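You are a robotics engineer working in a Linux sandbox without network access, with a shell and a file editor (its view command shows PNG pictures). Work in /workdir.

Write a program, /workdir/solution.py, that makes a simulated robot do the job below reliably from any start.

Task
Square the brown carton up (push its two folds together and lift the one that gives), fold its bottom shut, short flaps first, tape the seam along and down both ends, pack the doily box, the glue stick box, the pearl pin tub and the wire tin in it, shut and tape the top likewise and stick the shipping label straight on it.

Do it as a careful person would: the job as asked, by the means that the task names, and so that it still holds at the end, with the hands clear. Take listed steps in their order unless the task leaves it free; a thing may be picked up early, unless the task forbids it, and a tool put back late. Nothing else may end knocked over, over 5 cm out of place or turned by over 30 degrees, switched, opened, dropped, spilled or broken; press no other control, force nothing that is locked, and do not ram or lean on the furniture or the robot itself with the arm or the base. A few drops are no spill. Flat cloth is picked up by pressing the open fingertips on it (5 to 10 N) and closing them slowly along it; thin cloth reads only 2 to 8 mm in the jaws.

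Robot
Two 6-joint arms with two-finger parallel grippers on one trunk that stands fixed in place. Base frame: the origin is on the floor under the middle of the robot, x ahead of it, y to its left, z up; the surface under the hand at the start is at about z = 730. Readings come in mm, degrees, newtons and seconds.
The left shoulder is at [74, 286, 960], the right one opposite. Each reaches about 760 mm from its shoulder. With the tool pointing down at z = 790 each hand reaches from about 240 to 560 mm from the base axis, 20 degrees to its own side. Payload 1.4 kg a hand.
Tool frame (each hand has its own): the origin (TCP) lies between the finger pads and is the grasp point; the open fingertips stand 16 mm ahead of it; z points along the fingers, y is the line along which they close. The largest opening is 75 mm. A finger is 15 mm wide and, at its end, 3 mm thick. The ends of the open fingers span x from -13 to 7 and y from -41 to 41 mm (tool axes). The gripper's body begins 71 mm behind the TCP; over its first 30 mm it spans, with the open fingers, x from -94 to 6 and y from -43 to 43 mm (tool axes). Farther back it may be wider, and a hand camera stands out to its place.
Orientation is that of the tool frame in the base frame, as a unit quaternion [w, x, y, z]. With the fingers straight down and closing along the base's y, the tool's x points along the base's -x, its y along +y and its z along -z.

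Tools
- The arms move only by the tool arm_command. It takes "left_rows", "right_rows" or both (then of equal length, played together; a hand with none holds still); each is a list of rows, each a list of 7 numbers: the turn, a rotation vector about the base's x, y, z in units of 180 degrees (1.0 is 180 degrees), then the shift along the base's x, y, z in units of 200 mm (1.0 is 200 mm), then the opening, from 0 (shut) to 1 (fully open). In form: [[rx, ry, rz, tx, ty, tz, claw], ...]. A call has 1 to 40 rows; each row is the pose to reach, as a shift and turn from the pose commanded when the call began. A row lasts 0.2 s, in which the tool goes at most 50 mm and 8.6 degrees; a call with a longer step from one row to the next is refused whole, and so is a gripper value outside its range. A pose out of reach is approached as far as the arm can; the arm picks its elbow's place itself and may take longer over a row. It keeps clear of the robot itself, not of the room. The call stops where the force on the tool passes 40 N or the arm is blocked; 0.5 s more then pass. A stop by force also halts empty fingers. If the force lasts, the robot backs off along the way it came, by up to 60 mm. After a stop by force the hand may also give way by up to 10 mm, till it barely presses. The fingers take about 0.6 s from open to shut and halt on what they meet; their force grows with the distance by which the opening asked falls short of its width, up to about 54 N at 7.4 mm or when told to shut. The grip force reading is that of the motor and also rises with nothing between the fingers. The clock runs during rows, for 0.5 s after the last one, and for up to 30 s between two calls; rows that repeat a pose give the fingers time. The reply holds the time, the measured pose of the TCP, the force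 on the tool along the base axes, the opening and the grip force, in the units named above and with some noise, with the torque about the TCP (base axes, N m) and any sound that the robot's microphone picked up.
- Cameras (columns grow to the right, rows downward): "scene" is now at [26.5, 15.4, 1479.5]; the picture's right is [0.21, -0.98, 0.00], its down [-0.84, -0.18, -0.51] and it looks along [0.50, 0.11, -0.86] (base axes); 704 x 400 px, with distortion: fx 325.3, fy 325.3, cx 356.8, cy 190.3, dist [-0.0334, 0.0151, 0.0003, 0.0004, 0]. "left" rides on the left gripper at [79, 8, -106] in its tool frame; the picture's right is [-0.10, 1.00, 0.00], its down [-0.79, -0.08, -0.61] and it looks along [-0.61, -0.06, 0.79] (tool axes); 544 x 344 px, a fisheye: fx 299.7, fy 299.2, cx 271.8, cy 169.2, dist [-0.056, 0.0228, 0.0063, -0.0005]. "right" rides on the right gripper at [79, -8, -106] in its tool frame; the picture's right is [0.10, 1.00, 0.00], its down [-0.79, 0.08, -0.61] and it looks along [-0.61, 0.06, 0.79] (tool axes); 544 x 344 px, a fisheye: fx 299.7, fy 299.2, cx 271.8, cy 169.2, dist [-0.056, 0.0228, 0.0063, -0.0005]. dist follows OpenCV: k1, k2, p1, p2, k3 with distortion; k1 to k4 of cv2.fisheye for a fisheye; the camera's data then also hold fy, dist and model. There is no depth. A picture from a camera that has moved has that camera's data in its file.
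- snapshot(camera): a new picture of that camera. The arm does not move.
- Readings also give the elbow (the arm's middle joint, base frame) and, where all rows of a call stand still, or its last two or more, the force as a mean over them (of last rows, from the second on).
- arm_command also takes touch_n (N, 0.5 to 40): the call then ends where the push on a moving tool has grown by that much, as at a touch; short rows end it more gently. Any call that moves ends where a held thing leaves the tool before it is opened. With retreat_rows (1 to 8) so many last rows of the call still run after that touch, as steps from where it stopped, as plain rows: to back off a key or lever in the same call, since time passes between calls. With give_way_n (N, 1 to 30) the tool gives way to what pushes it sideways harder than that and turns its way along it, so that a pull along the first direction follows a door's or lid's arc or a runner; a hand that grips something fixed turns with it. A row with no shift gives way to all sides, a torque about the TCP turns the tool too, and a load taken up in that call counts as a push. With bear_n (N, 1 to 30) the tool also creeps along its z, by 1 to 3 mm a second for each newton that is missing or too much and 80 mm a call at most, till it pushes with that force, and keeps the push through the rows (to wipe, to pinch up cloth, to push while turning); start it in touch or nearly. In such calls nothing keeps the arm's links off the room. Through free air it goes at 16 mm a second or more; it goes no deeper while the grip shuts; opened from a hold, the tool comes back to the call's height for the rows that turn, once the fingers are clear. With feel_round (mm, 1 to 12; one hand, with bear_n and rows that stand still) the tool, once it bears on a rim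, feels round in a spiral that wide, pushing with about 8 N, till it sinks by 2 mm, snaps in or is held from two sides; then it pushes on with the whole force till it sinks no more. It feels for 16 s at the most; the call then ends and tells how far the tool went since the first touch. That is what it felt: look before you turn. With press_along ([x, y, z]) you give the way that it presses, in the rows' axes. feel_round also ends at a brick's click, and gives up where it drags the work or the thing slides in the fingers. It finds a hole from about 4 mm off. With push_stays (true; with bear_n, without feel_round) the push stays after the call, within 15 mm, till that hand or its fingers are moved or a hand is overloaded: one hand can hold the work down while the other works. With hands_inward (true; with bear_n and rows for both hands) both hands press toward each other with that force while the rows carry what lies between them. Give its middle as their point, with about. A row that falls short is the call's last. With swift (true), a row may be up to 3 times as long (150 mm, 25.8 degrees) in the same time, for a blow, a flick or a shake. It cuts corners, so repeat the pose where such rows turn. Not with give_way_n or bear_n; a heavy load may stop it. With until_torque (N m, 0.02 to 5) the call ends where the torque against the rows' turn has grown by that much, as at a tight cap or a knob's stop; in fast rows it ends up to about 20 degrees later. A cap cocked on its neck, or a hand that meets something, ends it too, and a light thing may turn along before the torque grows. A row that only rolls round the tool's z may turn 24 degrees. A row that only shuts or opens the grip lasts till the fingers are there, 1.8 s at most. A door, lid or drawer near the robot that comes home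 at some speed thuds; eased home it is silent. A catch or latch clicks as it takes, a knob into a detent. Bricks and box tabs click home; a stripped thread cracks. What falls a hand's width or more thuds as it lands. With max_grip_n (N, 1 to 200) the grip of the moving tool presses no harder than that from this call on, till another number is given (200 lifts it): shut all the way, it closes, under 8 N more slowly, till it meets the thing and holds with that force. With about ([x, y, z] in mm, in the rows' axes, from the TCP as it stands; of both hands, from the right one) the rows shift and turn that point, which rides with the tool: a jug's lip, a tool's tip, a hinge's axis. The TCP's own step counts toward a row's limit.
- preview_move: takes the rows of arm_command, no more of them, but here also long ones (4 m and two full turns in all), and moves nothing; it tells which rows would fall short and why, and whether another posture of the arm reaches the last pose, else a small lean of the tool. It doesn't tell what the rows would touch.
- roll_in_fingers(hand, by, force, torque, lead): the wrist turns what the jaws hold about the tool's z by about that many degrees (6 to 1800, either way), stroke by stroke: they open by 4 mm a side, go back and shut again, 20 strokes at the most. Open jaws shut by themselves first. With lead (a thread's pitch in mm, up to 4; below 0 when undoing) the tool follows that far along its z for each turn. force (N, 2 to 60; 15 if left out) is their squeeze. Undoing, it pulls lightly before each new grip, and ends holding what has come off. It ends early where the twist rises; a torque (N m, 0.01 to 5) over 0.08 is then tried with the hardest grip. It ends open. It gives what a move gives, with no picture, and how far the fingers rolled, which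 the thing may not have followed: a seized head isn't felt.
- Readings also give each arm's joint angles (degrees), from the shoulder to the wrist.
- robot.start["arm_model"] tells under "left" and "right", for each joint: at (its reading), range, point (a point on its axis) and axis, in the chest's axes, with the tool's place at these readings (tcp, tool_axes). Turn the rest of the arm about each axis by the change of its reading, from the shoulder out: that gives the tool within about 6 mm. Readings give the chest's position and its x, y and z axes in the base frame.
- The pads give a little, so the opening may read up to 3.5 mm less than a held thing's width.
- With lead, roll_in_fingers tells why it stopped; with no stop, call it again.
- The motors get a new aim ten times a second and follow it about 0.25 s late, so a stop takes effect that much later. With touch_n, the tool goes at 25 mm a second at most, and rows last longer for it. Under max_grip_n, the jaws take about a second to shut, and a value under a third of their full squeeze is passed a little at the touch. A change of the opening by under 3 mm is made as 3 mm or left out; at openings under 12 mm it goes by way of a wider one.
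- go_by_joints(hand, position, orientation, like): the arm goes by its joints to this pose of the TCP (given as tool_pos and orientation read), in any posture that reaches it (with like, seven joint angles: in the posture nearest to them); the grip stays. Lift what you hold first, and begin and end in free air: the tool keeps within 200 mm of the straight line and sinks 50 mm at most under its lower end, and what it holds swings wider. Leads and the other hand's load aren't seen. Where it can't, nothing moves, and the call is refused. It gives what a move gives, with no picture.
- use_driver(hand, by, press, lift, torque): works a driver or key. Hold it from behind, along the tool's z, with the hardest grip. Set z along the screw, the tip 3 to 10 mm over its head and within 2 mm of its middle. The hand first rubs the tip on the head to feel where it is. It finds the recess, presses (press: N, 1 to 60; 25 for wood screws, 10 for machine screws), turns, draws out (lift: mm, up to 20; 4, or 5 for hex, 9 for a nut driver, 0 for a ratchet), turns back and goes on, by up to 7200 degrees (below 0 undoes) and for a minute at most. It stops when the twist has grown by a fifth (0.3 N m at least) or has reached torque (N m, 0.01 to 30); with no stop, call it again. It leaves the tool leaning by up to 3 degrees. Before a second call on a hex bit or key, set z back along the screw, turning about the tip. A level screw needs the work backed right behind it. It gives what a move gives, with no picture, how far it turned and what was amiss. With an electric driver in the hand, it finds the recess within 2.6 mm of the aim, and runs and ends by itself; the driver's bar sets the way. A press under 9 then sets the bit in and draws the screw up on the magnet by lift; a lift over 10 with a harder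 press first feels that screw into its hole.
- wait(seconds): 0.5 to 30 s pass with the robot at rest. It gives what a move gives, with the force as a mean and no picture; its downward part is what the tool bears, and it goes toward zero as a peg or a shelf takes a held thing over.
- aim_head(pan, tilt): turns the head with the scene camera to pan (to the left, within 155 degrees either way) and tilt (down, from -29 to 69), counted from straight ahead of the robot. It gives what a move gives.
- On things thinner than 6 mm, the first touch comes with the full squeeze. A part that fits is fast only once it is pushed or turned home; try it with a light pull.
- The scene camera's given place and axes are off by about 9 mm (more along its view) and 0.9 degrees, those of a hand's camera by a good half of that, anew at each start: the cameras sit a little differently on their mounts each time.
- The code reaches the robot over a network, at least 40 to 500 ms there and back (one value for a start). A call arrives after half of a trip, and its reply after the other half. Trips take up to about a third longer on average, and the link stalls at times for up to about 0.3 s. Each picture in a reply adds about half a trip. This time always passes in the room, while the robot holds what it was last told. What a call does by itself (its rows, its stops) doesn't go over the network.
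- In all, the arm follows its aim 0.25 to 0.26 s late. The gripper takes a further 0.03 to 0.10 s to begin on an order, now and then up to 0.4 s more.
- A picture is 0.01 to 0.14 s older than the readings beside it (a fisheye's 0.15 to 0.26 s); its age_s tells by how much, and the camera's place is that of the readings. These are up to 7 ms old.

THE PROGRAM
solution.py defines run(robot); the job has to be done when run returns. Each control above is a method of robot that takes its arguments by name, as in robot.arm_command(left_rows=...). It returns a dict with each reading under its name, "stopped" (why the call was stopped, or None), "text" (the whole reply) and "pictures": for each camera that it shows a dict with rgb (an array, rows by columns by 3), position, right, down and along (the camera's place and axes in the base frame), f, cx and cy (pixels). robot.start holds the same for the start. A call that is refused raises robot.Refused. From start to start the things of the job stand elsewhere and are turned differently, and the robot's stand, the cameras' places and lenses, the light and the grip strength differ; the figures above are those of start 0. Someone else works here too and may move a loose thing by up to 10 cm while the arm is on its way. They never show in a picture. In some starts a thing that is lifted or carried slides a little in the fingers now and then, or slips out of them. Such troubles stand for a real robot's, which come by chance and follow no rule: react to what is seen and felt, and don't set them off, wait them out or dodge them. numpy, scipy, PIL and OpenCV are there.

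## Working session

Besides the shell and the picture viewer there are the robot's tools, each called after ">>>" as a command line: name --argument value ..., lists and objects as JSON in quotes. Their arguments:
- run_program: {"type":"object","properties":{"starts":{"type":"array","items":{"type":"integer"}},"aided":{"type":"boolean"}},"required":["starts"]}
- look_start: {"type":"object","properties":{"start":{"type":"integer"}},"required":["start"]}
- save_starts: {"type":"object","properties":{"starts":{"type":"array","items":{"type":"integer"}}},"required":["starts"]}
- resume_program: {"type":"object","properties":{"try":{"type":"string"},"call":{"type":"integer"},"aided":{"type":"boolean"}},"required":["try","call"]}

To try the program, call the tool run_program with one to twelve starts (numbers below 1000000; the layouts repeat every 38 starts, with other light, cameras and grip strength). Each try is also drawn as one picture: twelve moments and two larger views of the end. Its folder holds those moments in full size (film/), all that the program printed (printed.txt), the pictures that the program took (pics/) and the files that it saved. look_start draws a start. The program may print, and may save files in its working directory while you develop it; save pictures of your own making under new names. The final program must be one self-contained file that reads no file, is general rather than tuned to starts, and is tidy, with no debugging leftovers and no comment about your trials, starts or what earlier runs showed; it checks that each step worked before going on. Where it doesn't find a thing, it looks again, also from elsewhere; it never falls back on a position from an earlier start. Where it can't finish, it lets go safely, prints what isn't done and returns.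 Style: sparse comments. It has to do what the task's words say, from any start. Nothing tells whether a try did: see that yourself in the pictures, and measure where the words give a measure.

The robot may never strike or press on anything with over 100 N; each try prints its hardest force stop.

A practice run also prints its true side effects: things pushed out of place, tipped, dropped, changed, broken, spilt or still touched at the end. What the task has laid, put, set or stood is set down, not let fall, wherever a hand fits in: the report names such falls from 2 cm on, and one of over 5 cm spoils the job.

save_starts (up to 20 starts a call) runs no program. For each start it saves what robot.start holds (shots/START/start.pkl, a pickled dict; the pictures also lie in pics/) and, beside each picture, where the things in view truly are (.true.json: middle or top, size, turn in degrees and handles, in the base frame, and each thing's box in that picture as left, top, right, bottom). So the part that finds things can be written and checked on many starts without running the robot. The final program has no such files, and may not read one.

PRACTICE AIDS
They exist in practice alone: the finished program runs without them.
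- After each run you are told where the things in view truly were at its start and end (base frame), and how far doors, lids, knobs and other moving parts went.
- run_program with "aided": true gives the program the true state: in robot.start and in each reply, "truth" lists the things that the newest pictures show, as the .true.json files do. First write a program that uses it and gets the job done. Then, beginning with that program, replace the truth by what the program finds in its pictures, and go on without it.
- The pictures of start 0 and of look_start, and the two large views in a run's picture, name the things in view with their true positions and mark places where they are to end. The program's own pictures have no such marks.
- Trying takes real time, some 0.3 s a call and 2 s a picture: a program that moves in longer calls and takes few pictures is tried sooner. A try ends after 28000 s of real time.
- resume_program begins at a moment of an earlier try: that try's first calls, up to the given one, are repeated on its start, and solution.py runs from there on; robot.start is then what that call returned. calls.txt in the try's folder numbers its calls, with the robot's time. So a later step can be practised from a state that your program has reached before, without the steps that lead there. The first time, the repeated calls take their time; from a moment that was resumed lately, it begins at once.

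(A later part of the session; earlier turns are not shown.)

```bash
cd /workdir/dev; cat tape.py
```

```text
from job import *

# In the gun's frame, whose origin is its middle at the handle's height.
ROLLER, ROLL, GUN_CENTRE = vec(140.5, -49.5, 0), vec(36.5, 10, 0), vec(20, -5, 0)
TAPING_GRIP, FLIPPING_GRIP = (vec(-50, -17, 2), down(180, -20)), (vec(-105, 17, 1), down(0, 40))
FLIPPING = vec(420, -430, 1020)
HANDLE, GUN_WEIGHT = 29.0, 4.3


def gun_grip(gun, grip):
    """The right hand's pose on the gun, which lies at this place."""
    T = turn(Z, gun[1])
    return gun[0] + Z * HANDLE + T @ grip[0], T @ grip[1]


def seam_share(view, c, yaw, level):
    """How much of the seam shows tape."""
    right, _, area = view.inside('tape', c + block(0, 0, 190, 20, level + 2, level + 2) @ turn(Z, yaw).T)
    return right / area


def leg_share(view, c, yaw, level, side):
    """How much of the lane down an end wall has a stronger colour than the card beside it."""
    def warmth(*across):
        pts = [[(side * (LENGTH / 2 + BOARD), y, level - depth) for y in across] for depth in range(8, 34, 3)]
        px = view.cam.project(c + np.array(pts) @ turn(Z, yaw).T)
        return np.median(map_coordinates(view.cam.warmth, px.T[::-1], order=1), 0)

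    return np.mean(warmth(*range(-12, 13, 3)) > 1.12 * np.median(warmth(*range(-60, -39, 3))))


class Taper(Dragger):
    hold = None  # the tool's pose in the gun's frame while the gun is in the hand

    def gun_fits(self, gun, grip, blocks, lie=GUN, heights=(0, 70)):
        p, R = gun_grip(gun, grip)
        return self.fits('right', [(p + Z * up, R) for up in heights], 55, np.vstack([blocks, prisms(lie, *gun)[1:]]))

    def gun_grips(self, gun, lie, blocks):
        """The grips by which the gun can be lifted from this place, the best first."""
        if footprint(prisms(lie, *gun))[:, 0].min() < 168:
            return []
        across = -17 if lie == GUN else 17
        grips = [(self.gun_fits(gun, (vec(x, across, 1), down(way, pitch)), blocks, lie), abs(x) / 2 + abs(pitch - usual) / 3,
                  vec(x, across, 1), down(way, pitch))
                 for x, (way, usual), pitch in product((-60, -80, -100), ((0, 25), (180, -20)), (-20, -5, 10, 25, 40, 55))]
        return [g[2:] for g in sorted(grips, key=lambda g: g[1] - g[0]) if g[0] >= 0]

    def parking(self, near, grips):
        """A place near this one where the gun can be laid down with one of these grips and taken for taping; and that grip."""
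        eyes = self.eyes
        fixed = eyes.blocks(GUN, CARTON, FLAT, *SIZE)
        avoid = np.vstack([turning_zone(), fixed])
        items = [footprint(prisms(name, *eyes.places[name])) for name in SIZE if name in eyes.places]
        inside = room_in(eyes.extent)
        spots = []
        for way, x, y in product((64, 72, 56), range(300, 661, 20), range(-600, -219, 20)):
            roll = vec(x, y, TABLE)
            park = roll - turn(Z, way) @ ROLL, way
            body = prisms(GUN, *park)
            if inside[cells(roll)] > 48 and gaps(footprint(body), avoid).min() > 14:
                spots.append((np.linalg.norm(roll - near[0] - turn(Z, near[1]) @ ROLL) + abs(way - 64) * 2
                              + 70 * sum(gaps(p, body).min() < 18 for p in items), park))
        parks = [park for _, park in sorted(spots, key=lambda s: s[0])
                 if min(self.rig.kin['right'].margin(p + Z * up, R) for p, R in [gun_grip(park, TAPING_GRIP)] for up in (0, 80, 150)) > 7]
        for grip, park in product(grips, parks):
            needed = [grip] if eyes.lies[GUN] == GUN else [grip, FLIPPING_GRIP]
            if min(self.gun_fits(park, g, fixed, eyes.lies[GUN], (0, 80, 150)) for g in needed) > 3:
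                return park, grip
        raise Stuck('there is no room to turn the tape gun round')

    def take_gun(self, grip):
        rig, eyes = self.rig, self.eyes
        p, R = gun_grip(eyes.places[GUN], grip)
        high = 150 if gaps(np.linspace(rig.aim['right'][0], p + Z * 150, 9), eyes.blocks(GUN)).min() > 90 else 240
        rig.follow({'right': [(*rig.eased('right', p + Z * high, R, 6), 70), (p + Z * 55, R)]}, step=45, spin=8)
        c, yaw = gun = eyes.confirm('right', GUN)
        p, R = gun_grip(gun, grip)
        if not rig.feel('right', [(p + rig.lag('right') * [1, 1, 0], R, 55)], 15, 8):
            rig.settle('right', p, step=4, touch_n=15)
        if rig.pose('right')[0][2] > p[2] + 8:
            raise Upset("the hand met something over the gun's handle")
        rig.grip('right', 0)
        if not 12 < rig.opening('right') < 30:
            raise Upset("the gun's handle isn't in the fingers")
        p, R = rig.pose('right')
        T = turn(Z, bearing(R[:, 1]) - bearing(grip[1][:, 1]))
        at = T.T @ (p - c - Z * HANDLE)
        self.hold_gun((vec(at[0], grip[0][1], at[2]), T.T @ R))
        rig.move('right', p + Z * 70, R, step=15, carrying=True)

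    def hold_gun(self, grip):
        self.hold = grip
        self.rig.kin['right'].load = (GUN_WEIGHT, grip[1].T @ (GUN_CENTRE - grip[0])) if grip else (0.0, 0 * Z)

    def carry_gun(self, gun):
        """Brings the gun over a place, high enough for what stands on the way."""
        rig = self.rig
        start, goal = rig.aim['right'], gun_grip(gun, self.hold)
        body = (footprint(prisms(self.eyes.lies[GUN], Z * TABLE, 0), 40) - Z * (TABLE + HANDLE) - self.hold[0]) @ self.hold[1]
        for up in (70, 130, 190, 250):
            ends = [(p * [1, 1, 0] + Z * (goal[0][2] + up), R) for p, R in (start, goal)]
            way = [rig.kin['right'].between(*ends, t) for t in np.linspace(0, 1, 12)]
            if min(gaps(p + body @ R.T, self.eyes.blocks(GUN)).min() for p, R in way) > 12:
                break
        rig.follow({'right': [rig.eased('right', *end, 3) for end in ends]}, carrying=True)

    def flip_gun(self, yaw):
        """Lets the upturned gun swing down between the loosened fingers, and brings it up on their other side."""
        rig = self.rig
        out = bearing(FLIPPING - rig.kin['right'].base)
        rig.follow({'right': [(rig.aim['right'][0] + Z * 150, rig.aim['right'][1]), (FLIPPING, down(out, 25))]}, carrying=True)
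        for force in (36, 24, 15, 9):
            rig.grip('right', 0, force)
            rig.wait(0.8)
        rig.move('right', FLIPPING, down(out, 73), spin=4)
        rig.wait(1)
        rig.grip('right', 0)
        if rig.opening('right') < 12:
            raise Upset('the gun has slipped out')
        self.hold_gun((self.hold[0] * [1, -1, 1], down(180, -25)))
        self.eyes.lies[GUN] = GUN
        swing = ((65, 0), (40, -10), (15, -55), (-5, -100), (-25, -140))
        rig.follow({'right': [(FLIPPING + Z * up, down(yaw + 180, pitch)) for pitch, up in swing]}, spin=5, carrying=True)

    def lay_gun(self, gun):
        rig = self.rig
        p, R = gun_grip(gun, self.hold)
        rig.follow({'right': [(p + Z * 70, R), (p + Z * 46, R), (p + Z * 22, R)]}, step=22, carrying=True)
        rig.feel('right', [(p + rig.lag('right') * [1, 1, 0], R)], 15, 8)
        self.hold_gun(None)
        self.eyes.places[GUN] = gun
        rig.move('right', *rig.pose('right'))
        rig.grip('right', 55)
        rig.rise('right', 90, step=20)

    def tape(self, c, yaw, level, flaps):
        """Runs the gun up the right wall, along the seam and down the left wall, while the left hand holds the carton."""
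        rig = self.rig
        u, v = axes(yaw)
        top = c + Z * (level + BOARD / 2)
        end = LENGTH / 2 + BOARD + 13
        low = -55 if level == TALL else -45

        def gun(along, up, tilt, force=0 * Z):
            x = -tilted(Z, -u, tilt)
            G = np.column_stack([x, cross(-v, x), -v])
            at = top + u * along + Z * up
            return self.press('right', at + G @ (self.hold[0] - ROLLER), G @ self.hold[1], force, at)

        def across(up, force=0 * Z):
            R, tip = down(yaw, 42), top - u * 65 + Z * up
            return *self.press('left', tip - R[:, 2] * 16 - R[:, 0] * 7, R, force, tip), 56

        def beside(up, force=0 * Z):
            R, tip = down(yaw, 44, -35), top - u * 55 + v * 58 + Z * up
            return *self.press('left', tip - R[:, 2] * 16, R, force, tip), 0

        def draw(holder, *way):
            rig.follow({'right': [gun(*w) for w in way],
                        'left': [holder(rest, -Z * 14 - 0.8 * u * np.dot(w[3], u)) for w in way]}, step=7, carrying=True)

        rig.shift('right', Z * 70, carrying=True)
        rig.follow({'left': [across(130)]}, step=40)
        self.eyes.expect(lambda *at: upright(*at, level, flaps), c, yaw, 90)
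        rig.follow({'left': [across(60)]}, step=40)
        rig.follow({'left': [across(up, -Z * f) for up, f in ((35, 2), (15, 10), (9, 14))]}, step=8)
        rest = 9 + self.bear('left', 20)
        rig.follow({'right': [gun(end + 70, 60, -5), gun(end + 35, low, -10)]}, carrying=True)
        draw(across, (end + 12, low, -10, 0 * Z), (end, low, -10, -u * 6))
        draw(across, (end, -15, -10, -u * 6), (end, -5, -8, -u * 2), (end - 2, 8, -3, 0 * Z), (end - 10, 18, 3, 0 * Z), (end - 24, 18, 8, 0 * Z))
        draw(across, (end - 26, 13, 10, -Z * 6), (15, 13, 10, -Z * 6))
        p, R = across(50)[:2]
        rig.follow({'left': [across(0), across(25), (p - u * 30 + v * 30, R), beside(45)]}, step=14)
        rig.follow({'left': [beside(12), beside(7, -Z * 14)]}, step=8)
        rest = 7 + self.bear('left', 16)
        draw(beside, (-50, 13, 22, -Z * 6), (-85, 13, 32, -Z * 6))
        p, R = rig.pose('right')
        low += (sunk := np.clip((p + R @ self.hold[1].T @ (ROLLER - self.hold[0]) - top)[2] - 11, -8, 8))
        draw(beside, (-96, 13, 36, -Z * 5), (-106, 13, 41, -Z * 4), (-end - 3, 12, 46, 0 * Z), (-end - 12, -2, 51, 0 * Z),
             (-end - 8, sunk - 21, 55, 0 * Z))
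        draw(beside, (-end, sunk - 21, 55, u * 5))
        draw(beside, (-end, low, 55, u * 5))
        # Tilting the gun back brings its blade onto the tape.
        for tilt in (48, 42, 36, 30):
            draw(beside, (-end, low, tilt, u * 4))
        draw(beside, (-end - 25, low, 30, 0 * Z))
        rig.follow({'left': [beside(0), beside(40), rig.eased('left', beside(70)[0] + v * 70 - u * 20, beside(70)[1]), HOME['left']]})
        rig.follow({'right': [gun(-end - 25, 40, 20), gun(0, 70, 10), gun(200, 70, 0)]}, carrying=True)

    def taped(self, c, yaw, level):
        """The shares of the seam and of the lanes down the left and the right wall that show tape."""
        shares = [seam_share(self.eyes.look(), c, yaw, level)]
        for h, along, across, way in (('left', -188, 0, 0), ('right', 170, -40, 140)):
            p = c + turn(Z, yaw) @ vec(along, across, level + 35)
            self.rig.follow({h: [(*self.rig.eased(h, p + Z * up, down(yaw + way, 15)), 75) for up in (60, 0)]}, step=45, spin=8)
            shares.append(leg_share(self.eyes.view(h), c, yaw, level, SIDE[h]))
            self.home(h)
        return shares
```

```bash
cd /workdir/dev; cat job.py
```

```text
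from eyes import *

SIDE = {'left': -1, 'right': 1}
SQUARING = vec(380, -20, TABLE), -88.0
# Where the carton stands for its bottom, halfway through its turn, for packing and for its top.
BENCH, HALFWAY, PACKING, FINISH = (vec(x, y, TABLE) for x, y in ((405, -56), (436, -30), (355, 0), (436, -52)))
YAW = -45.0
DRAG_JAWS = 24


def fold_poses(c, yaw, gap):
    """Fingertips at the flat carton's two folds."""
    u = heading(yaw)
    return {'left': (c - u * (LENGTH / 2 + 11 + gap), down(yaw + 90, 0, -35)),
            'right': (c + u * (LENGTH / 2 + WIDTH + 11 + gap), down(yaw + 90, 0, 30))}


def clamp_poses(middle, yaw, swing, gap):
    """Fingertips on the end walls: the hands' poses and the tips' places."""
    u = heading(yaw)
    T = turn(u, swing)
    R = {'left': T @ turn(u, -50) @ down(yaw + 90, 0, -30), 'right': T @ down(yaw, -8)}
    tip = {h: middle + u * SIDE[h] * (LENGTH / 2 + BOARD + gap) for h in HANDS}
    return {h: (tip[h] - R[h] @ corner, R[h], tip[h]) for h, corner in (('left', vec(0, -3, 16)), ('right', vec(7, 0, 16)))}


def under(poses, height):
    """Prisms under those parts of the hands that come lower than this."""
    balls = hand_balls(10)
    return np.array([(x, y, 0, 2 * r, 2 * r, r, 99) for p, R, *_ in poses
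                     for (x, y, z), r in zip(p + balls[:, :3] @ R.T, balls[:, 3]) if z - r < TABLE + height + 8]).reshape(-1, 7)


def squaring_zone(c, yaw, height):
    return np.vstack([prisms(FLAT, c, yaw), under([(p + Z * 16, R) for p, R in fold_poses(c, yaw, 24).values()], height)])


def turning_zone():
    v = heading(YAW + 90)
    return np.vstack([prisms(CARTON, c, YAW) for c in (BENCH, HALFWAY + v * 5, HALFWAY - v * 40, PACKING, FINISH)])


class Hands:
    def __init__(self, rig, eyes):
        self.rig, self.eyes = rig, eyes

    def press(self, h, p, R, force, at=None):
        return self.rig.kin[h].pressing(p, R, force, at)

    def touch_down(self, h, depth=45):
        """Lowers a hand until it touches; returns the TCP's place there."""
        p, R = self.rig.aim[h]
        self.rig.feel(h, [(p - Z * depth, R)], 6, 30, 4)
        return self.rig.pose(h)[0]

    def bear(self, h, force):
        """Raises or lowers a hand that rests on something till it presses about so hard; returns by how much."""
        total = 0.0
        for _ in range(6):
            self.rig.wait(0.5)
            step = float(np.clip((self.rig.force(h)[2] - force) / 3.5, -3, 4))
            if abs(step) < 0.8:
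                break
            self.rig.shift(h, Z * step)
            total += step
        return total

    def home(self, *hands):
        rig = self.rig
        paths = {}
        for h in hands or HANDS:
            p, R = rig.aim[h]
            if np.linalg.norm(p - HOME[h][0]) > 5:
                paths[h] = [rig.eased(h, p + Z * max(0, 1000 - p[2]), R), HOME[h]]
        if paths:
            rig.follow(paths, step=45, spin=8)

    def arrive(self, goals, above=55):
        self.rig.follow({h: [(*self.rig.eased(h, p + Z * above, R), jaws), (p + Z * 25, R), (p, R)]
                         for h, (p, R, jaws) in goals.items()})


class Dragger(Hands):
    def fits(self, h, poses, jaws, blocks):
        """How well a hand can take these poses among these prisms; not at all if below 0."""
        margin = min(self.rig.kin[h].margin(*pose) for pose in poses) - 4
        if margin < 0:
            return margin
        room = min(clearance(*pose, jaws, blocks) for pose in poses) - 3
        return room if room < 0 else min(margin, 14) + 2 * min(room, 12)

    def drag_plan(self, name, top, good, blocks):
        """The shortest way to draw a thing, with fingertips on this point of it, to a place for which good(c, yaw) holds."""
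        eyes = self.eyes
        c, yaw = eyes.places[name]
        body = footprint(prisms(eyes.lies[name], c, yaw), 30)
        tight = min(gaps(body, blocks).min(), 10) - 3
        inside = room_in(eyes.extent)

        def fit(h, R, way):
            return self.fits(h, [(top + by - R[:, 2] * 16, R) for by in way], DRAG_JAWS, blocks)

        postures = [(abs(pitch) + 2 * abs(roll) + abs(way) / 4 + np.linalg.norm(top - self.rig.kin[h].base) / 10, h,
                     down(bearing(top - self.rig.kin[h].base) + way, pitch, roll))
                    for h, way, pitch, roll in product(HANDS, range(-90, 91, 30), (-20, 0, 20, 35, 50, 60), (-25, 0, 25))]
        postures = [(h, R) for _, h, R in sorted(postures, key=lambda k: k[0]) if fit(h, R, (0 * Z, Z * 30)) >= 0]
        for far, way in product(range(60, 341, 40), range(0, 360, 20)):
            path = np.outer(np.linspace(0, far, far // 30 + 1), heading(way))
            if (inside[cells(top + path[-1])] > 45 and gaps(body + path[:, None], blocks).min() > tight
                    and good(c + path[-1], yaw) and good(c + path[-1] * (1 - 25 / far), yaw)):
                for h, R in postures:
                    if fit(h, R, path[::-1]) >= 0:
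                        return h, R, top, path[-1]
        return None

    def drag(self, name, h, R, top, by):
        rig = self.rig
        p = top - R[:, 2] * 16
        rig.follow({h: [(*rig.eased(h, p + Z * 200, R), 75), rig.eased(h, p + Z * 80, R, 4)]}, step=40, spin=8)
        c = self.eyes.places[name][0]
        p = p + self.eyes.confirm(h, name, 0.4)[0] - c
        rig.move(h, p + Z * 28, R, DRAG_JAWS)
        rig.shift(h, rig.lag(h) * [1, 1, 0])
        p = self.touch_down(h)
        rig.move(h, *self.press(h, p, R, -Z * 10))
        p[2] += self.bear(h, 10)
        pull = unit(by) * 5
        rig.follow({h: [self.press(h, p + by * t, R, pull * share - Z * 10) for t, share in ((0, 1), (0.5, 1), (1, 1), (1, 0))]}, step=10)
        rig.move(h, rig.pose(h)[0] + Z * 10, R)
        rig.rise(h, 90)


class Folder(Hands):
    def slide_flat(self, c, yaw, goal, goal_yaw):
        rig = self.rig
        R = {h: down((yaw + goal_yaw) / 4 + 45, 0, SIDE[h] * 20) for h in HANDS}
        along = {'left': -45, 'right': 185}
        u, v = axes(yaw)
        across = {h: float(np.clip((300 - (c + u * along[h])[0]) / v[0], 10, 90)) for h in HANDS}

        def spot(h, t):
            u, v = axes(yaw + (goal_yaw - yaw) * t)
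            return c + (goal - c) * t + u * along[h] + v * across[h]

        rig.follow({h: [(*rig.eased(h, spot(h, 0) + Z * 150, R[h]), 0), (spot(h, 0) + Z * 48, R[h])] for h in HANDS}, step=40)
        self.eyes.expect(lying, c, yaw, 2, 20)
        z = {h: self.touch_down(h)[2] - TABLE for h in HANDS}
        paths = {h: [] for h in HANDS}
        for t in [0, 0, *np.linspace(0, 1, 14), 1]:
            for h in HANDS:
                way = spot(h, 1) - spot(h, 0)
                drag = 2.5 * min(1, t * 4) * way / max(15, np.linalg.norm(way))
                paths[h].append(self.press(h, spot(h, t) + Z * z[h], R[h], drag - Z * 5))
        rig.follow(paths)
        rig.follow({h: [(rig.pose(h)[0] + Z * dz, R[h]) for dz in (0, 30)] for h in HANDS})

    def square_up(self, c, yaw):
        """Pushes the folds together, and the one that rises over till the carton stays square."""
        rig = self.rig
        u = heading(yaw)
        R = {h: pose[1] for h, pose in fold_poses(c, yaw, 0).items()}
        jaws = {'left': 0, 'right': 10}

        def beside(h, gap, up):
            return fold_poses(c, yaw, gap)[h][0] + Z * up

        rig.follow({h: [(*rig.eased(h, beside(h, 24, 110), R[h]), jaws[h]), (beside(h, 24, 38), R[h])] for h in HANDS}, step=40)
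        self.eyes.expect(lying, c, yaw, 2)
        z = {h: self.touch_down(h)[2] - TABLE for h in HANDS}
        way = ((26, 3, 0, 0), (24, 3, 0, 0), (4, 3, 0, 0), (0, 1, 2, 0), (0, 0, 4, 1.5), (0, 0, 7, 2.5), (0, 0, 9, 2.5))
        rig.follow({h: [self.press(h, beside(h, gap, z[h] + up), R[h], -u * SIDE[h] * push - Z * weight)
                        for gap, up, push, weight in way] for h in HANDS}, step=6)
        a, b = (rig.pose(h)[0] for h in HANDS)
        hinge = b - WIDTH * tilted(u, Z, 2)

        def arc(plan):
            push = [f * tilted(u, Z, 0.6 * (t - 2)) for t, f in plan]
            rig.follow({'left': [self.press('left', a, R['left'], u * np.dot(f, u) - Z * 2.5) for f in push],
                        'right': [self.press('right', hinge + WIDTH * tilted(u, Z, t), R['right'], -f)
                                  for (t, _), f in zip(plan, push)]})

        arc([(2, 13), (3, 16), (5, 17), (8, 17), (12, 17), (16, 16), (20, 15), (25, 14), (30, 12), (35, 11), (40, 10)])
        if np.dot(rig.pose('right')[0] - rig.pose('left')[0] - (b - a), u) > -15:
            raise Upset("the carton's fold didn't rise")
        arc([(t, np.interp(t, (40, 60, 90), (10, 7, 5))) for t in range(45, 91, 5)])
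        hinge += u * np.dot(rig.pose('left')[0] - a, u) + Z * self.bear('right', 6)
        a = rig.pose('left')[0]
        rig.follow({'left': [(a - u * back + Z * up, R['left']) for back, up in ((12, 8), (35, 80), (170, 200))]})
        rig.follow({'right': [self.press('right', hinge + WIDTH * tilted(u, Z, t), R['right'], -Z * 3) for t in range(94, 135, 4)]})
        rig.wait(1)
        rig.follow({'right': [(hinge + WIDTH * tilted(u, Z, t) + 4 * tilted(u, Z, t - 90), R['right']) for t in range(130, 79, -5)]})
        rig.shift('right', Z * 60 + u * 30)

    def stand_up(self, c, yaw, level, goal, check):
        """Lifts the lying carton by its near upper flap and stands it on its far end, with the upper hinges at this level."""
        rig = self.rig
        start = c + heading(yaw + 90) * (level - HEIGHT / 2)
        end = goal - heading(YAW + 90) * (WIDTH / 2 + BOARD)

        def hold(tilt, slack=0, lift=0, back=0):
            u, v = axes(np.interp(tilt, (30, 85), (yaw, YAW)))
            edge = start + (end - start) * np.interp(tilt, (28, 65), (0, 1)) + Z * lift
            T = turn(u, -tilt)
            p = edge + T @ (-v * (level + 41) + Z * (WIDTH + 1.5 * BOARD) - u * 15)
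            z = -T @ tilted(-v, Z, slack)
            R = frame(tilted(z, u, 24 if level == TALL else 44), np.cross(u, z))
            return p - R[:, 2] * back, R

        p, R = hold(0, 30, 0, 75)
        rig.follow({'left': [(p + Z * 60, R, 75), (p, R)]})
        check()
        rig.move('left', *hold(0, 30))
        rig.follow({'left': [(*hold(30 * k, 30 - 30 * k), 75 - 75 * k) for k in np.linspace(0, 1, 9)]}, max_grip_n=30)
        rig.grip('left', 0, 30)
        rig.follow({'left': [hold(t, 0, np.interp(t, (30, 35, 60, 90), (15, 25, 40, 50))) for t in range(30, 91, 5)]},
                   step=20, spin=5, carrying=True)
        self.touch_down('left', 70)
        rig.grip('left', 50)
        rig.shift('left', Z * 55 - heading(YAW) * 30)

    def fold(self, h, hinge, inward, posture, last, holder, long=False, twist=0.0):
        """Pushes a flap round its hinge with a fingertip; posture(tip, deg) gives the hand's pose for that."""
        rig = self.rig
        lag = 0.0
        held, was = rig.aim[holder], rig.pose(holder)[0]
        for stage in ((-15, -5, 3, 10, 16, 22, 28), (35, 45), (*range(55, last, 12), last)):
            paths = {h: [], holder: []}
            for deg in stage:
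                if long:
                    tip = inward * 49 * math.sin(math.radians(deg)) + Z * np.interp(deg, (25, 45, 60, 90), (48, 37, 27, 1))
                else:
                    tip = np.interp(deg, (0, 65, 120), (52, 51, 48)) * tilted(Z, inward, deg)
                strength = np.interp(deg, (-5, 25, 60), (0, 9, 8) if long else (0, 6, 5))
                force = strength * tilted(inward, -Z, min(deg + (0 if long else 15), 90))
                p, R, jaws = posture(hinge + tip - 2 * tilted(inward, -Z, deg), deg)
                paths[h].append((*self.press(h, p + inward * lag * np.interp(deg, (45, 90), (1, 0.3)), R, force), jaws))
                turned = turn(Z, np.interp(deg, (3, 22), (0, twist))) @ held[1]
                paths[holder].append(self.press(holder, held[0], turned, -force * [1, 1, 0], p))
            rig.follow(paths, step=12)
            lag += np.dot(p - rig.pose(h)[0] + rig.pose(holder)[0] - was, inward)
            trace('fold', h, long, deg, round(lag), rig.pose(holder)[0] - was, rig.force(h))

    def shut(self, c, yaw, skew, level):
        """Folds the four upper flaps, whose long hinges are at this level, short flaps first."""
        rig = self.rig
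        u, v = axes(yaw)
        short = {h: c + Z * (level - BOARD) + u * SIDE[h] * (LENGTH + BOARD) / 2 for h in HANDS}
        R = down(yaw + 90, 25, 6)

        def astride_end(inward, up, jaws):
            return short['right'] - u * inward + Z * up - R[:, 2] * 16 - R[:, 1] * jaws / 2, R, jaws

        # The right short flap is creased against its wall, so that it stays down by itself.
        first = {'right': astride_end(-28, 46, 70), 'left': (short['left'] + 45 * tilted(Z, -u, 6), down(yaw + skew, 20, -6), 70)}
        rig.follow({h: [(*rig.eased(h, p + Z * 70, turned), jaws)] for h, (p, turned, jaws) in first.items()}, step=40)
        self.eyes.expect(lambda *at: upright(*at, level, OPEN), c, yaw, skew)
        self.arrive(first)
        rig.grip('left', 0)
        self.fold('right', short['right'], -u, lambda tip, deg: (tip - R[:, 2] * 16 + u * 38, R, 70), 110, 'left', twist=90 - skew)
        rig.follow({'right': [astride_end(36, -32, 50), astride_end(26, -38, 34), astride_end(16, -38, 18)]}, step=6, max_grip_n=200)
        rig.wait(1.5)
        rig.follow({'right': [astride_end(*k) for k in ((26, -38, 36), (38, -28, 56), (44, -8, 70), (44, 25, 70), (30, 95, 70))]}, step=14)
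        self.arrive({'right': (c + Z * (level + 45) - v * (WIDTH + BOARD) / 2 + u * 62, down(yaw, 15), 70)})
        rig.grip('right', 0)
        rig.grip('left', 40)
        rig.rise('left', 55)

        # The left hand straddles the far long flap: one finger folds the short flap, the other will back the carton.
        def astride_side(tip, deg):
            R = down(yaw, np.interp(deg, (30, 80), (35, 12)))
            return tip - R[:, 2] * 16 - R[:, 0] * np.interp(deg, (30, 80), (-8, 4)) + v * 50, R, 62

        self.arrive({'left': astride_side(short['left'] - u * 25 + Z * 48, 0)})
        self.fold('left', short['left'], u, astride_side, 92, 'right')
        rig.grip('right', 40)
        rig.rise('right', 60)

        along = float(np.clip(np.dot(rig.pose('left')[0] - c, u), -65, -30))
        near, far = (c + Z * level + v * side * (WIDTH + BOARD) / 2 + u * along for side in (-1, 1))

        def corner(tip, deg):
            R = down(yaw, 0, 45)
            return tip - R[:, 2] * 16 - R[:, 1] * 36, R, 72

        rig.move('right', *corner(near - v * 45 + u * 80 + Z * 115, 0))
        self.arrive({'right': corner(near - v * 32 + Z * 48, 0)}, 30)
        self.fold('right', near, v, corner, 90, 'left', long=True)
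        rig.move('right', *self.press('right', *rig.pose('right'), -Z * 12 + v))
        far = far + v * np.clip(np.dot(rig.pose('left')[0] - far, v) + 29, 0, 25)
        trace('far', np.dot(far - c, v) - (WIDTH + BOARD) / 2)

        def closed(tip, deg):
            R = down(yaw, 40)
            return tip - R[:, 2] * 16 - R[:, 0] * 4 - v * 2, R, 0

        p, held = rig.pose('left')
        rig.follow({'left': [(p, held), (p + Z * 25, down(yaw, 20)), (p + Z * 55, down(yaw, 35)),
                             (far + Z * 105 + v * 10, down(yaw, 45), 62),
                             closed(far + v * 38 + Z * 90, 0), closed(far + v * 34 + Z * 48, 0)]}, step=20)
        self.fold('left', far, -v, closed, 90, 'right', long=True)
        rig.wait(2)
        rig.follow({'left': [closed(far - v * back + Z * up, 0) for back, up in ((40, 25), (20, 55), (-10, 120))],
                    'right': [corner(near + v * back + Z * up, 0) for back, up in ((40, 25), (20, 55), (-10, 120))]}, step=14)

    def carry(self, way, check):
        """Clamps the end walls between both hands and leads them along a way of (middle, yaw, swing)."""
        rig = self.rig

        def clamp(at, gap=0.0, push=0.0, up=0.0):
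            poses = clamp_poses(at[0] + Z * up, *at[1:], gap)
            return {h: (*self.press(h, p, R, -heading(at[1]) * SIDE[h] * push, tip), 0) for h, (p, R, tip) in poses.items()}

        def go(*poses, **options):
            rig.follow({h: [p[h] for p in poses] for h in HANDS}, **options)

        def clear(at, up):
            return {h: (*rig.eased(h, *pose[:2]), pose[2]) for h, pose in clamp(at, 26, 0, up).items()}

        first, last = way[0], way[-1]
        go(clear(first, 170), step=40)
        check()
        go(clear(first, 70), clamp(first, 18), step=35)
        go(clamp(first, 0, 2.5), clamp(first, 0, 9), step=6)
        go(*(clamp(at, 0, 9) for at in way), step=12, spin=5)
        go(clamp(last, 0, 4), clamp(last), clamp(last, 20), step=8)
        go(clear(last, 70), clear(last, 170), step=35)

    def slide(self, c, yaw, goal, height, check):
        """Pushes the carton over the table, clamped at this height."""
        def swing(at):
            return np.interp(at[0], (300, 400), (12, 35))

        way = [(c + (goal - c) * t + Z * height, yaw + (YAW - yaw) * t) for t in np.linspace(0, 1, 9)]
        self.carry([(at, way_yaw, swing(at)) for at, way_yaw in way], check)

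    def tip(self, c, yaw, check):
        """A quarter turn away from the robot: most of it in the air, the rest over the carton's lower edge."""
        # The axis lies nearer than the centre of mass, so that the weight helps.
        nearer, before = 42, 105
        after, v = WIDTH / 2 + BOARD + nearer, heading(YAW + 90)
        reach, goal = math.hypot(before, after), HALFWAY - v * 20
        start, end = c - heading(yaw + 90) * nearer, goal - v * after * 0.4
        way = [(start + (end - start) * t + Z * np.interp(t, (0, 0.1, 0.5), (before, before + 25, reach + 8)),
                yaw + (YAW - yaw) * t, 70 - 64 * t) for t in np.linspace(0, 1, 11)]
        way += [(goal - v * after * back + Z * up, YAW, 6)
                for back, up in ((0.33, 0.94 * reach), (0.16, 0.85 * reach), (0, after + 4), (0, after - 5))]
        self.carry(way, check)
```

```bash
cd /workdir/dev; cat pack.py
```

```text
from tape import *

HAND_FOR = {DOILIES: 'left', GLUE: 'left', TUB: 'right', TIN: 'right'}
# In the carton: the middle along and across, the height of the bed, and the hand's pitch and roll.
BED = {GLUE: (-22, 37, FLOOR, -3, 18), DOILIES: (-30, -20, FLOOR, -3, -8),
       TIN: (-62, -16, FLOOR + 32, -4, -3), TUB: (-4, -16, FLOOR + 32, -2, -3)}
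OFF_CENTRE = {GLUE: (17, 6, -5), DOILIES: (25,), TUB: (0,), TIN: (0,)}
GRIP_HEIGHT = {GLUE: 23, DOILIES: 30, TUB: 29, TIN: 24}
UPRIGHT, ANY_PITCH = (-3, 2, 7), (-25, -15, -3, *range(5, 51, 5), 53, 56, 58)


def wide(name):
    return min(75, SIZE[name][1] + 22)


class Packer(Dragger):
    held = None  # the item in a hand: its name, and its middle and axes in the tool's frame

    def grasps(self, name, c, yaw, pitches, blocks):
        """The hand's poses for taking an item at this place among these prisms, the best first."""
        kin = self.rig.kin[HAND_FOR[name]]
        ahead = bearing(c - kin.base)
        found = []
        for way, pitch in product(ahead + np.arange(-90, 91, 15) if name in ROUND else (yaw, yaw + 180), pitches):
            R = down(way, pitch)
            offsets = (-2, -7, -12, -16) if pitch > 15 else OFF_CENTRE[name]
            for off in offsets:
                p = c + heading(way) * off + Z * max(GRIP_HEIGHT[name], pitch - 31)
                margin = kin.margin(p, R)
                if margin > 5 and kin.margin(p + Z * 45, R) > 2:
                    room = min(clearance(p + Z * up, R, wide(name), blocks) for up in (0, 45))
                    if room > 3:
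                        found.append((min(margin, 18) + 2 * min(room, 14) - abs(pitch + 3) / 2 - abs(wrap(way - ahead)) / 30
                                      - (2.5 if pitch > 15 else 1) * (offsets[0] - off), p, R))
                        break
        return [g[1:] for g in sorted(found, key=lambda g: -g[0])]

    def take(self, name, p, R):
        rig, h = self.rig, HAND_FOR[name]
        c, yaw = self.eyes.places[name]
        high = Z * max(170, self.eyes.blocks(POSTER)[:, 6].max() + 20)
        rig.follow({h: [(*rig.eased(h, p + high, R), 75), rig.eased(h, p + Z * 90, R, 6), (p + Z * 45, R)]}, step=40, spin=8)
        seen, turned = self.eyes.confirm(h, name, np.interp(-R[2, 2], (0.6, 0.9), (0.3, 0.75)))
        T = turn(Z, 0 if name in ROUND else turned - yaw)
        p, R = seen + T @ (p - c), T @ R
        aim = p + rig.lag(h) * [1, 1, 0]
        if not rig.feel(h, [(aim + Z * 35, R, wide(name)), (aim, R, wide(name))], 12, 7):
            rig.settle(h, p, step=4, touch_n=12)
        if rig.pose(h)[0][2] > p[2] + 7:
            raise Upset(f'the hand met something over the {name}')
        rig.grip(h, 0, 7)
        rig.grip(h, 0, 18)
        if not -8 < rig.opening(h) - SIZE[name][1] < 4:
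            raise Upset(f"the {name} isn't in the fingers")
        p, R = rig.pose(h)
        self.eyes.places[name] = seen, bearing(R[:, 1]) - 90
        self.held = name, R.T @ (seen + Z * SIZE[name][2] / 2 - p) * [1, 0, 1], R.T @ turn(Z, self.eyes.places[name][1])
        rig.move(h, p + Z * 25, R, step=12, carrying=True)

    def holding(self, c, yaw):
        """The hand's pose with the held item standing at this place."""
        name, middle, frame_in_hand = self.held
        R = turn(Z, yaw) @ frame_in_hand.T
        return c + Z * SIZE[name][2] / 2 - R @ middle, R

    def headroom(self, goal):
        """The least height at which the held item gets to a pose of the hand, or None."""
        name, middle, frame_in_hand = self.held
        h = HAND_FOR[name]
        blocks = self.eyes.blocks(name)
        base = block(0, 0, *SIZE[name][:2], *[-SIZE[name][2] / 2] * 2) @ frame_in_hand.T + middle
        start = self.rig.aim[h][0] - Z * 25, self.rig.aim[h][1]
        for up in (25, 50, 75, 95):
            way = [(p + Z * up, R) for p, R in (blend(start, goal, t) for t in np.linspace(0, 1, 9))]
            if all(self.rig.kin[h].margin(p, R) > 1 and clearance(p, R, SIZE[name][1], blocks) > 3
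                   and gaps(p + base @ R.T, blocks).min() > 6 for p, R in way[1:]):
                return up
        return None

    def spot(self, room, later):
        """A place (c, yaw, height on the way) for the held item, where it can best be taken from among the later prisms."""
        name = self.held[0]
        kin, blocks = self.rig.kin[HAND_FOR[name]], self.eyes.blocks(name)
        here, spots = self.eyes.places[name][0], []
        for c in GRID[::4, ::4][room[::4, ::4] > SIZE[name][1] / 2 + 10]:
            reach = np.linalg.norm((c - kin.base)[:2])
            for aside in (0, -30, 30, -60, 60) if 230 < reach < 660 else ():
                yaw = bearing(c - kin.base) + aside
                free = room[cells(footprint(prisms(name, c, yaw), 30))].min()
                if free > 8:
                    spots.append((np.linalg.norm(c - here) / 5 + 2 * max(0, reach - 500) + 2 * max(0, 290 - c[0])
                                  + 2 * max(0, 32 - free) + abs(aside) / 4, c, yaw))
        usable = []
        for _, c, yaw in sorted(spots, key=lambda s: s[0])[:800]:
            p, R = self.holding(c, yaw)
            if kin.margin(p, R) > 6 and clearance(p, R, wide(name), blocks) > 5 and (up := self.headroom((p, R))):
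                usable.append((c, yaw, up))
                if self.grasps(name, c, yaw, UPRIGHT, later):
                    return usable[-1]
                if len(usable) > 40:
                    break
        return usable[0] if usable else None

    def set_down(self, c, yaw, up):
        rig, name = self.rig, self.held[0]
        h = HAND_FOR[name]
        p, R = self.holding(c, yaw)
        rig.follow({h: [(rig.aim[h][0] + Z * (up - 25), rig.aim[h][1]), (p + Z * up, R), (p + Z * 15, R)]}, step=25, carrying=True)
        rig.feel(h, [(p - Z * 3, R)], 6, 9, 4)
        rig.grip(h, wide(name))
        self.held = None
        self.eyes.places[name] = c, yaw
        rig.rise(h, 120)

    def relocate(self, name, avoid, later):
        """Moves an item to bare table outside the prisms to avoid; returns whether it could."""
        eyes = self.eyes
        eyes.survey([name])
        c, yaw = eyes.places[name]
        own = gaps(GRID, prisms(name, c, yaw)) < 32
        room = room_in((eyes.bare | own & eyes.extent) & (gaps(GRID, np.vstack([avoid, eyes.blocks(name)])) > 10))
        ways = self.grasps(name, c, yaw, ANY_PITCH, eyes.blocks(name))
        if not ways:
            return False
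        self.take(name, *ways[0])
        spot = self.spot(room, later)
        self.set_down(*spot or (*eyes.places[name], 25))
        self.home(HAND_FOR[name])
        return spot is not None

    def stow(self, c, yaw, check):
        """Lowers the held item into the open carton."""
        rig = self.rig
        name, middle, frame_in_hand = self.held
        h = HAND_FOR[name]
        u, v = axes(yaw)
        along, across, bed, pitch, roll = BED[name]
        R = turn(u, roll) @ down(yaw, pitch)
        along += OFF_CENTRE[name][0] - np.clip(-np.dot(frame_in_hand[:, 0], middle), min(OFF_CENTRE[name]), OFF_CENTRE[name][0])
        low = np.abs((R @ frame_in_hand)[2]) @ vec(*SIZE[name]) / 2
        p = c + u * along + v * across + Z * (bed + low) - R @ middle

        def over(height):
            aside = v * across * np.interp(height, (0, 20, 130), (0, -0.1, -0.9))
            lean = turn(u, roll * np.interp(height, (35, 130), (1, 0)))
            return rig.eased(h, p + Z * height + aside, lean @ down(yaw, pitch * np.interp(height, (45, 100), (1, 0))), 6)

        top = 190 - bed
        rig.follow({h: [rig.eased(h, rig.aim[h][0] * [1, 1, 0] + Z * (p[2] + top + 10), rig.aim[h][1]), over(top)]}, carrying=True)
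        check()
        rig.follow({h: [over(height) for height in (150, 130, 100, 70, 45)]}, step=14, carrying=True)
        p = p + rig.lag(h) * [0.7, 0.7, 0]
        rig.feel(h, [over(height) for height in (25, 12, -4)], 8, 16)
        if rig.pose(h)[0][2] > p[2] + 14:
            rig.follow({h: [over(height) for height in (45, 70, 100, 130, top)]}, step=20, carrying=True)
            raise Upset(f'the {name} caught on something in the carton')
        rig.grip(h, SIZE[name][1] + 8)
        self.held = None
        rig.follow({h: [over(height) for height in (20, 45, 70, 100, 130, top)]}, step=20)

    def packed(self, name, c, yaw):
        """Whether the hand's camera shows the item in the carton."""
        rig, h = self.rig, HAND_FOR[name]
        rig.move(h, *rig.eased(h, c + Z * 215 - heading(yaw) * 40, down(yaw), 6), 75, step=40)
        view = self.eyes.view(h)
        inside = c + block(0, 0, LENGTH, WIDTH, FLOOR, SHORT_HEIGHT) @ turn(Z, yaw).T
        colour, pts = PARTS[name][0]
        return view.inside(colour, inside)[0] > 0.15 * view.inside(colour, c + pts)[2]


class Labeller(Hands):
    def pinch(self, centre, way, pitch):
        """The left hand's pose, jaws above each other, on the near end of a label that points this way."""
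        u, v = axes(way)
        R = down(way + 40, pitch) @ turn(Z, 90)
        return centre - u * 44 - v * 15 - R[:, 2] * 13, R

    def take_label(self):
        """Returns the hand's pitch, and its pose in the label's frame."""
        rig, eyes = self.rig, self.eyes
        c, yaw = eyes.places[LABEL]
        pitch = max(range(64, 50, -3), key=lambda pitch: min(rig.kin['left'].margin(*self.pinch(c + Z * 75, yaw + 90, pitch)), 8))
        p, R = self.pinch(c + Z * 75, yaw + 90, pitch)
        ahead = heading(yaw + 130)
        rig.follow({'left': [(*rig.eased('left', p - ahead * 70 + Z * 90, R), 50), (p - ahead * 50 + Z * 20, R)]}, step=40, spin=8)
        c, yaw = eyes.confirm('left', LABEL, 0.4)
        p, R = self.pinch(c + Z * 75, yaw + 90, pitch)
        rig.move('left', p - ahead * 25 + Z * 5, R, 26, step=8)
        rig.move('left', p + rig.lag('left'), step=5, touch_n=10)
        rig.grip('left', 0)
        u, T = heading(yaw + 90), turn(Z, yaw + 90)
        p, R = rig.pose('left')
        hold = T.T @ (p - c - Z * 75) * [1, 1, 0] + Z * 13 * math.cos(math.radians(pitch)), T.T @ R
        rig.follow({'left': [(p + Z * up - u * back, R) for up, back in ((8, 20), (28, 60), (110, 70))]}, step=8)
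        return hold

    def lay_label(self, c, yaw, hold):
        """Lays the held label on the carton's top, far end first, and pins it with the right hand."""
        rig = self.rig
        u, v = axes(yaw)
        T = turn(Z, yaw)
        middle = c - v * 22 + Z * (LOW + BOARD / 2)
        p, R = middle + T @ hold[0] + Z * 7 - u * 10 - v * 4, T @ hold[1]
        upright_hand = down(yaw + 90, 12, 12)

        def finger(along, across, up, force=0):
            tip = middle + u * along + v * across + Z * up
            return *self.press('right', tip - upright_hand[:, 2] * 16, upright_hand, -Z * force, tip), 0

        rig.follow({'left': [rig.eased('left', p + Z * 125 + u * 20, R, 6), (p + Z * 80 + u * 20, R)]}, step=25)
        rig.follow({'left': [(p + Z * up + u * ahead, R) for up, ahead in ((60, 14), (40, 8), (20, 2), (2, 0))]}, step=8)
        rig.follow({'right': [finger(60, -20, 110), finger(28, 0, 25)]}, step=40)
        rig.move('right', *finger(28, 0, 4, 5), step=6)
        self.bear('right', 8)
        back = -heading(yaw + 40)
        rig.follow({'left': [(p + Z * 5, R, 12)] * 2})
        rig.follow({'left': [(p + back * away + Z * up, R) for away, up in ((15, 6), (40, 8), (70, 50))]}, step=6)

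        def holder(up, force=0):
            R, tip = down(yaw, 32, -40), middle - u * 80 + v * 75 + Z * up
            return *self.press('left', tip - R[:, 2] * 16, R, -Z * force, tip), 0

        rig.follow({'left': [(p + back * 60 + v * 90 + Z * 90, R), holder(70), holder(15)]})
        rig.move('left', *holder(6, 12), step=6)
        self.bear('left', 12)
        level = np.dot(rig.pose('right')[0] + upright_hand[:, 2] * 16 - middle, Z)
        path = []
        for across in (0, -15, 15, -30, 30):
            for along in (52, -52):
                path += [finger(0, across, level + 8), finger(0, across, level, 5), finger(along, across, level, 5),
                         finger(along, across, level + 8)]
        rig.follow({'right': [finger(28, 0, level + 8), *path, finger(0, 0, 50)]}, step=14)
        rig.follow({'left': [holder(40)]})

    def label_seen(self, c, yaw):
        """The label on the carton's top: its turn against the carton and the share of it that is seen."""
        view = self.eyes.look()

        def model(x):
            return [('paper', c + (block(0, 0, 114, 76, 0, 0) @ turn(Z, x[2]).T + vec(*x[:2], LOW + 3)) @ turn(Z, yaw).T)]

        x = view.match(model, [(0, -22, 0)], (8, 8, 5))
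        right, _, area = view.cover(model(x))
        return x[2], right / area
```

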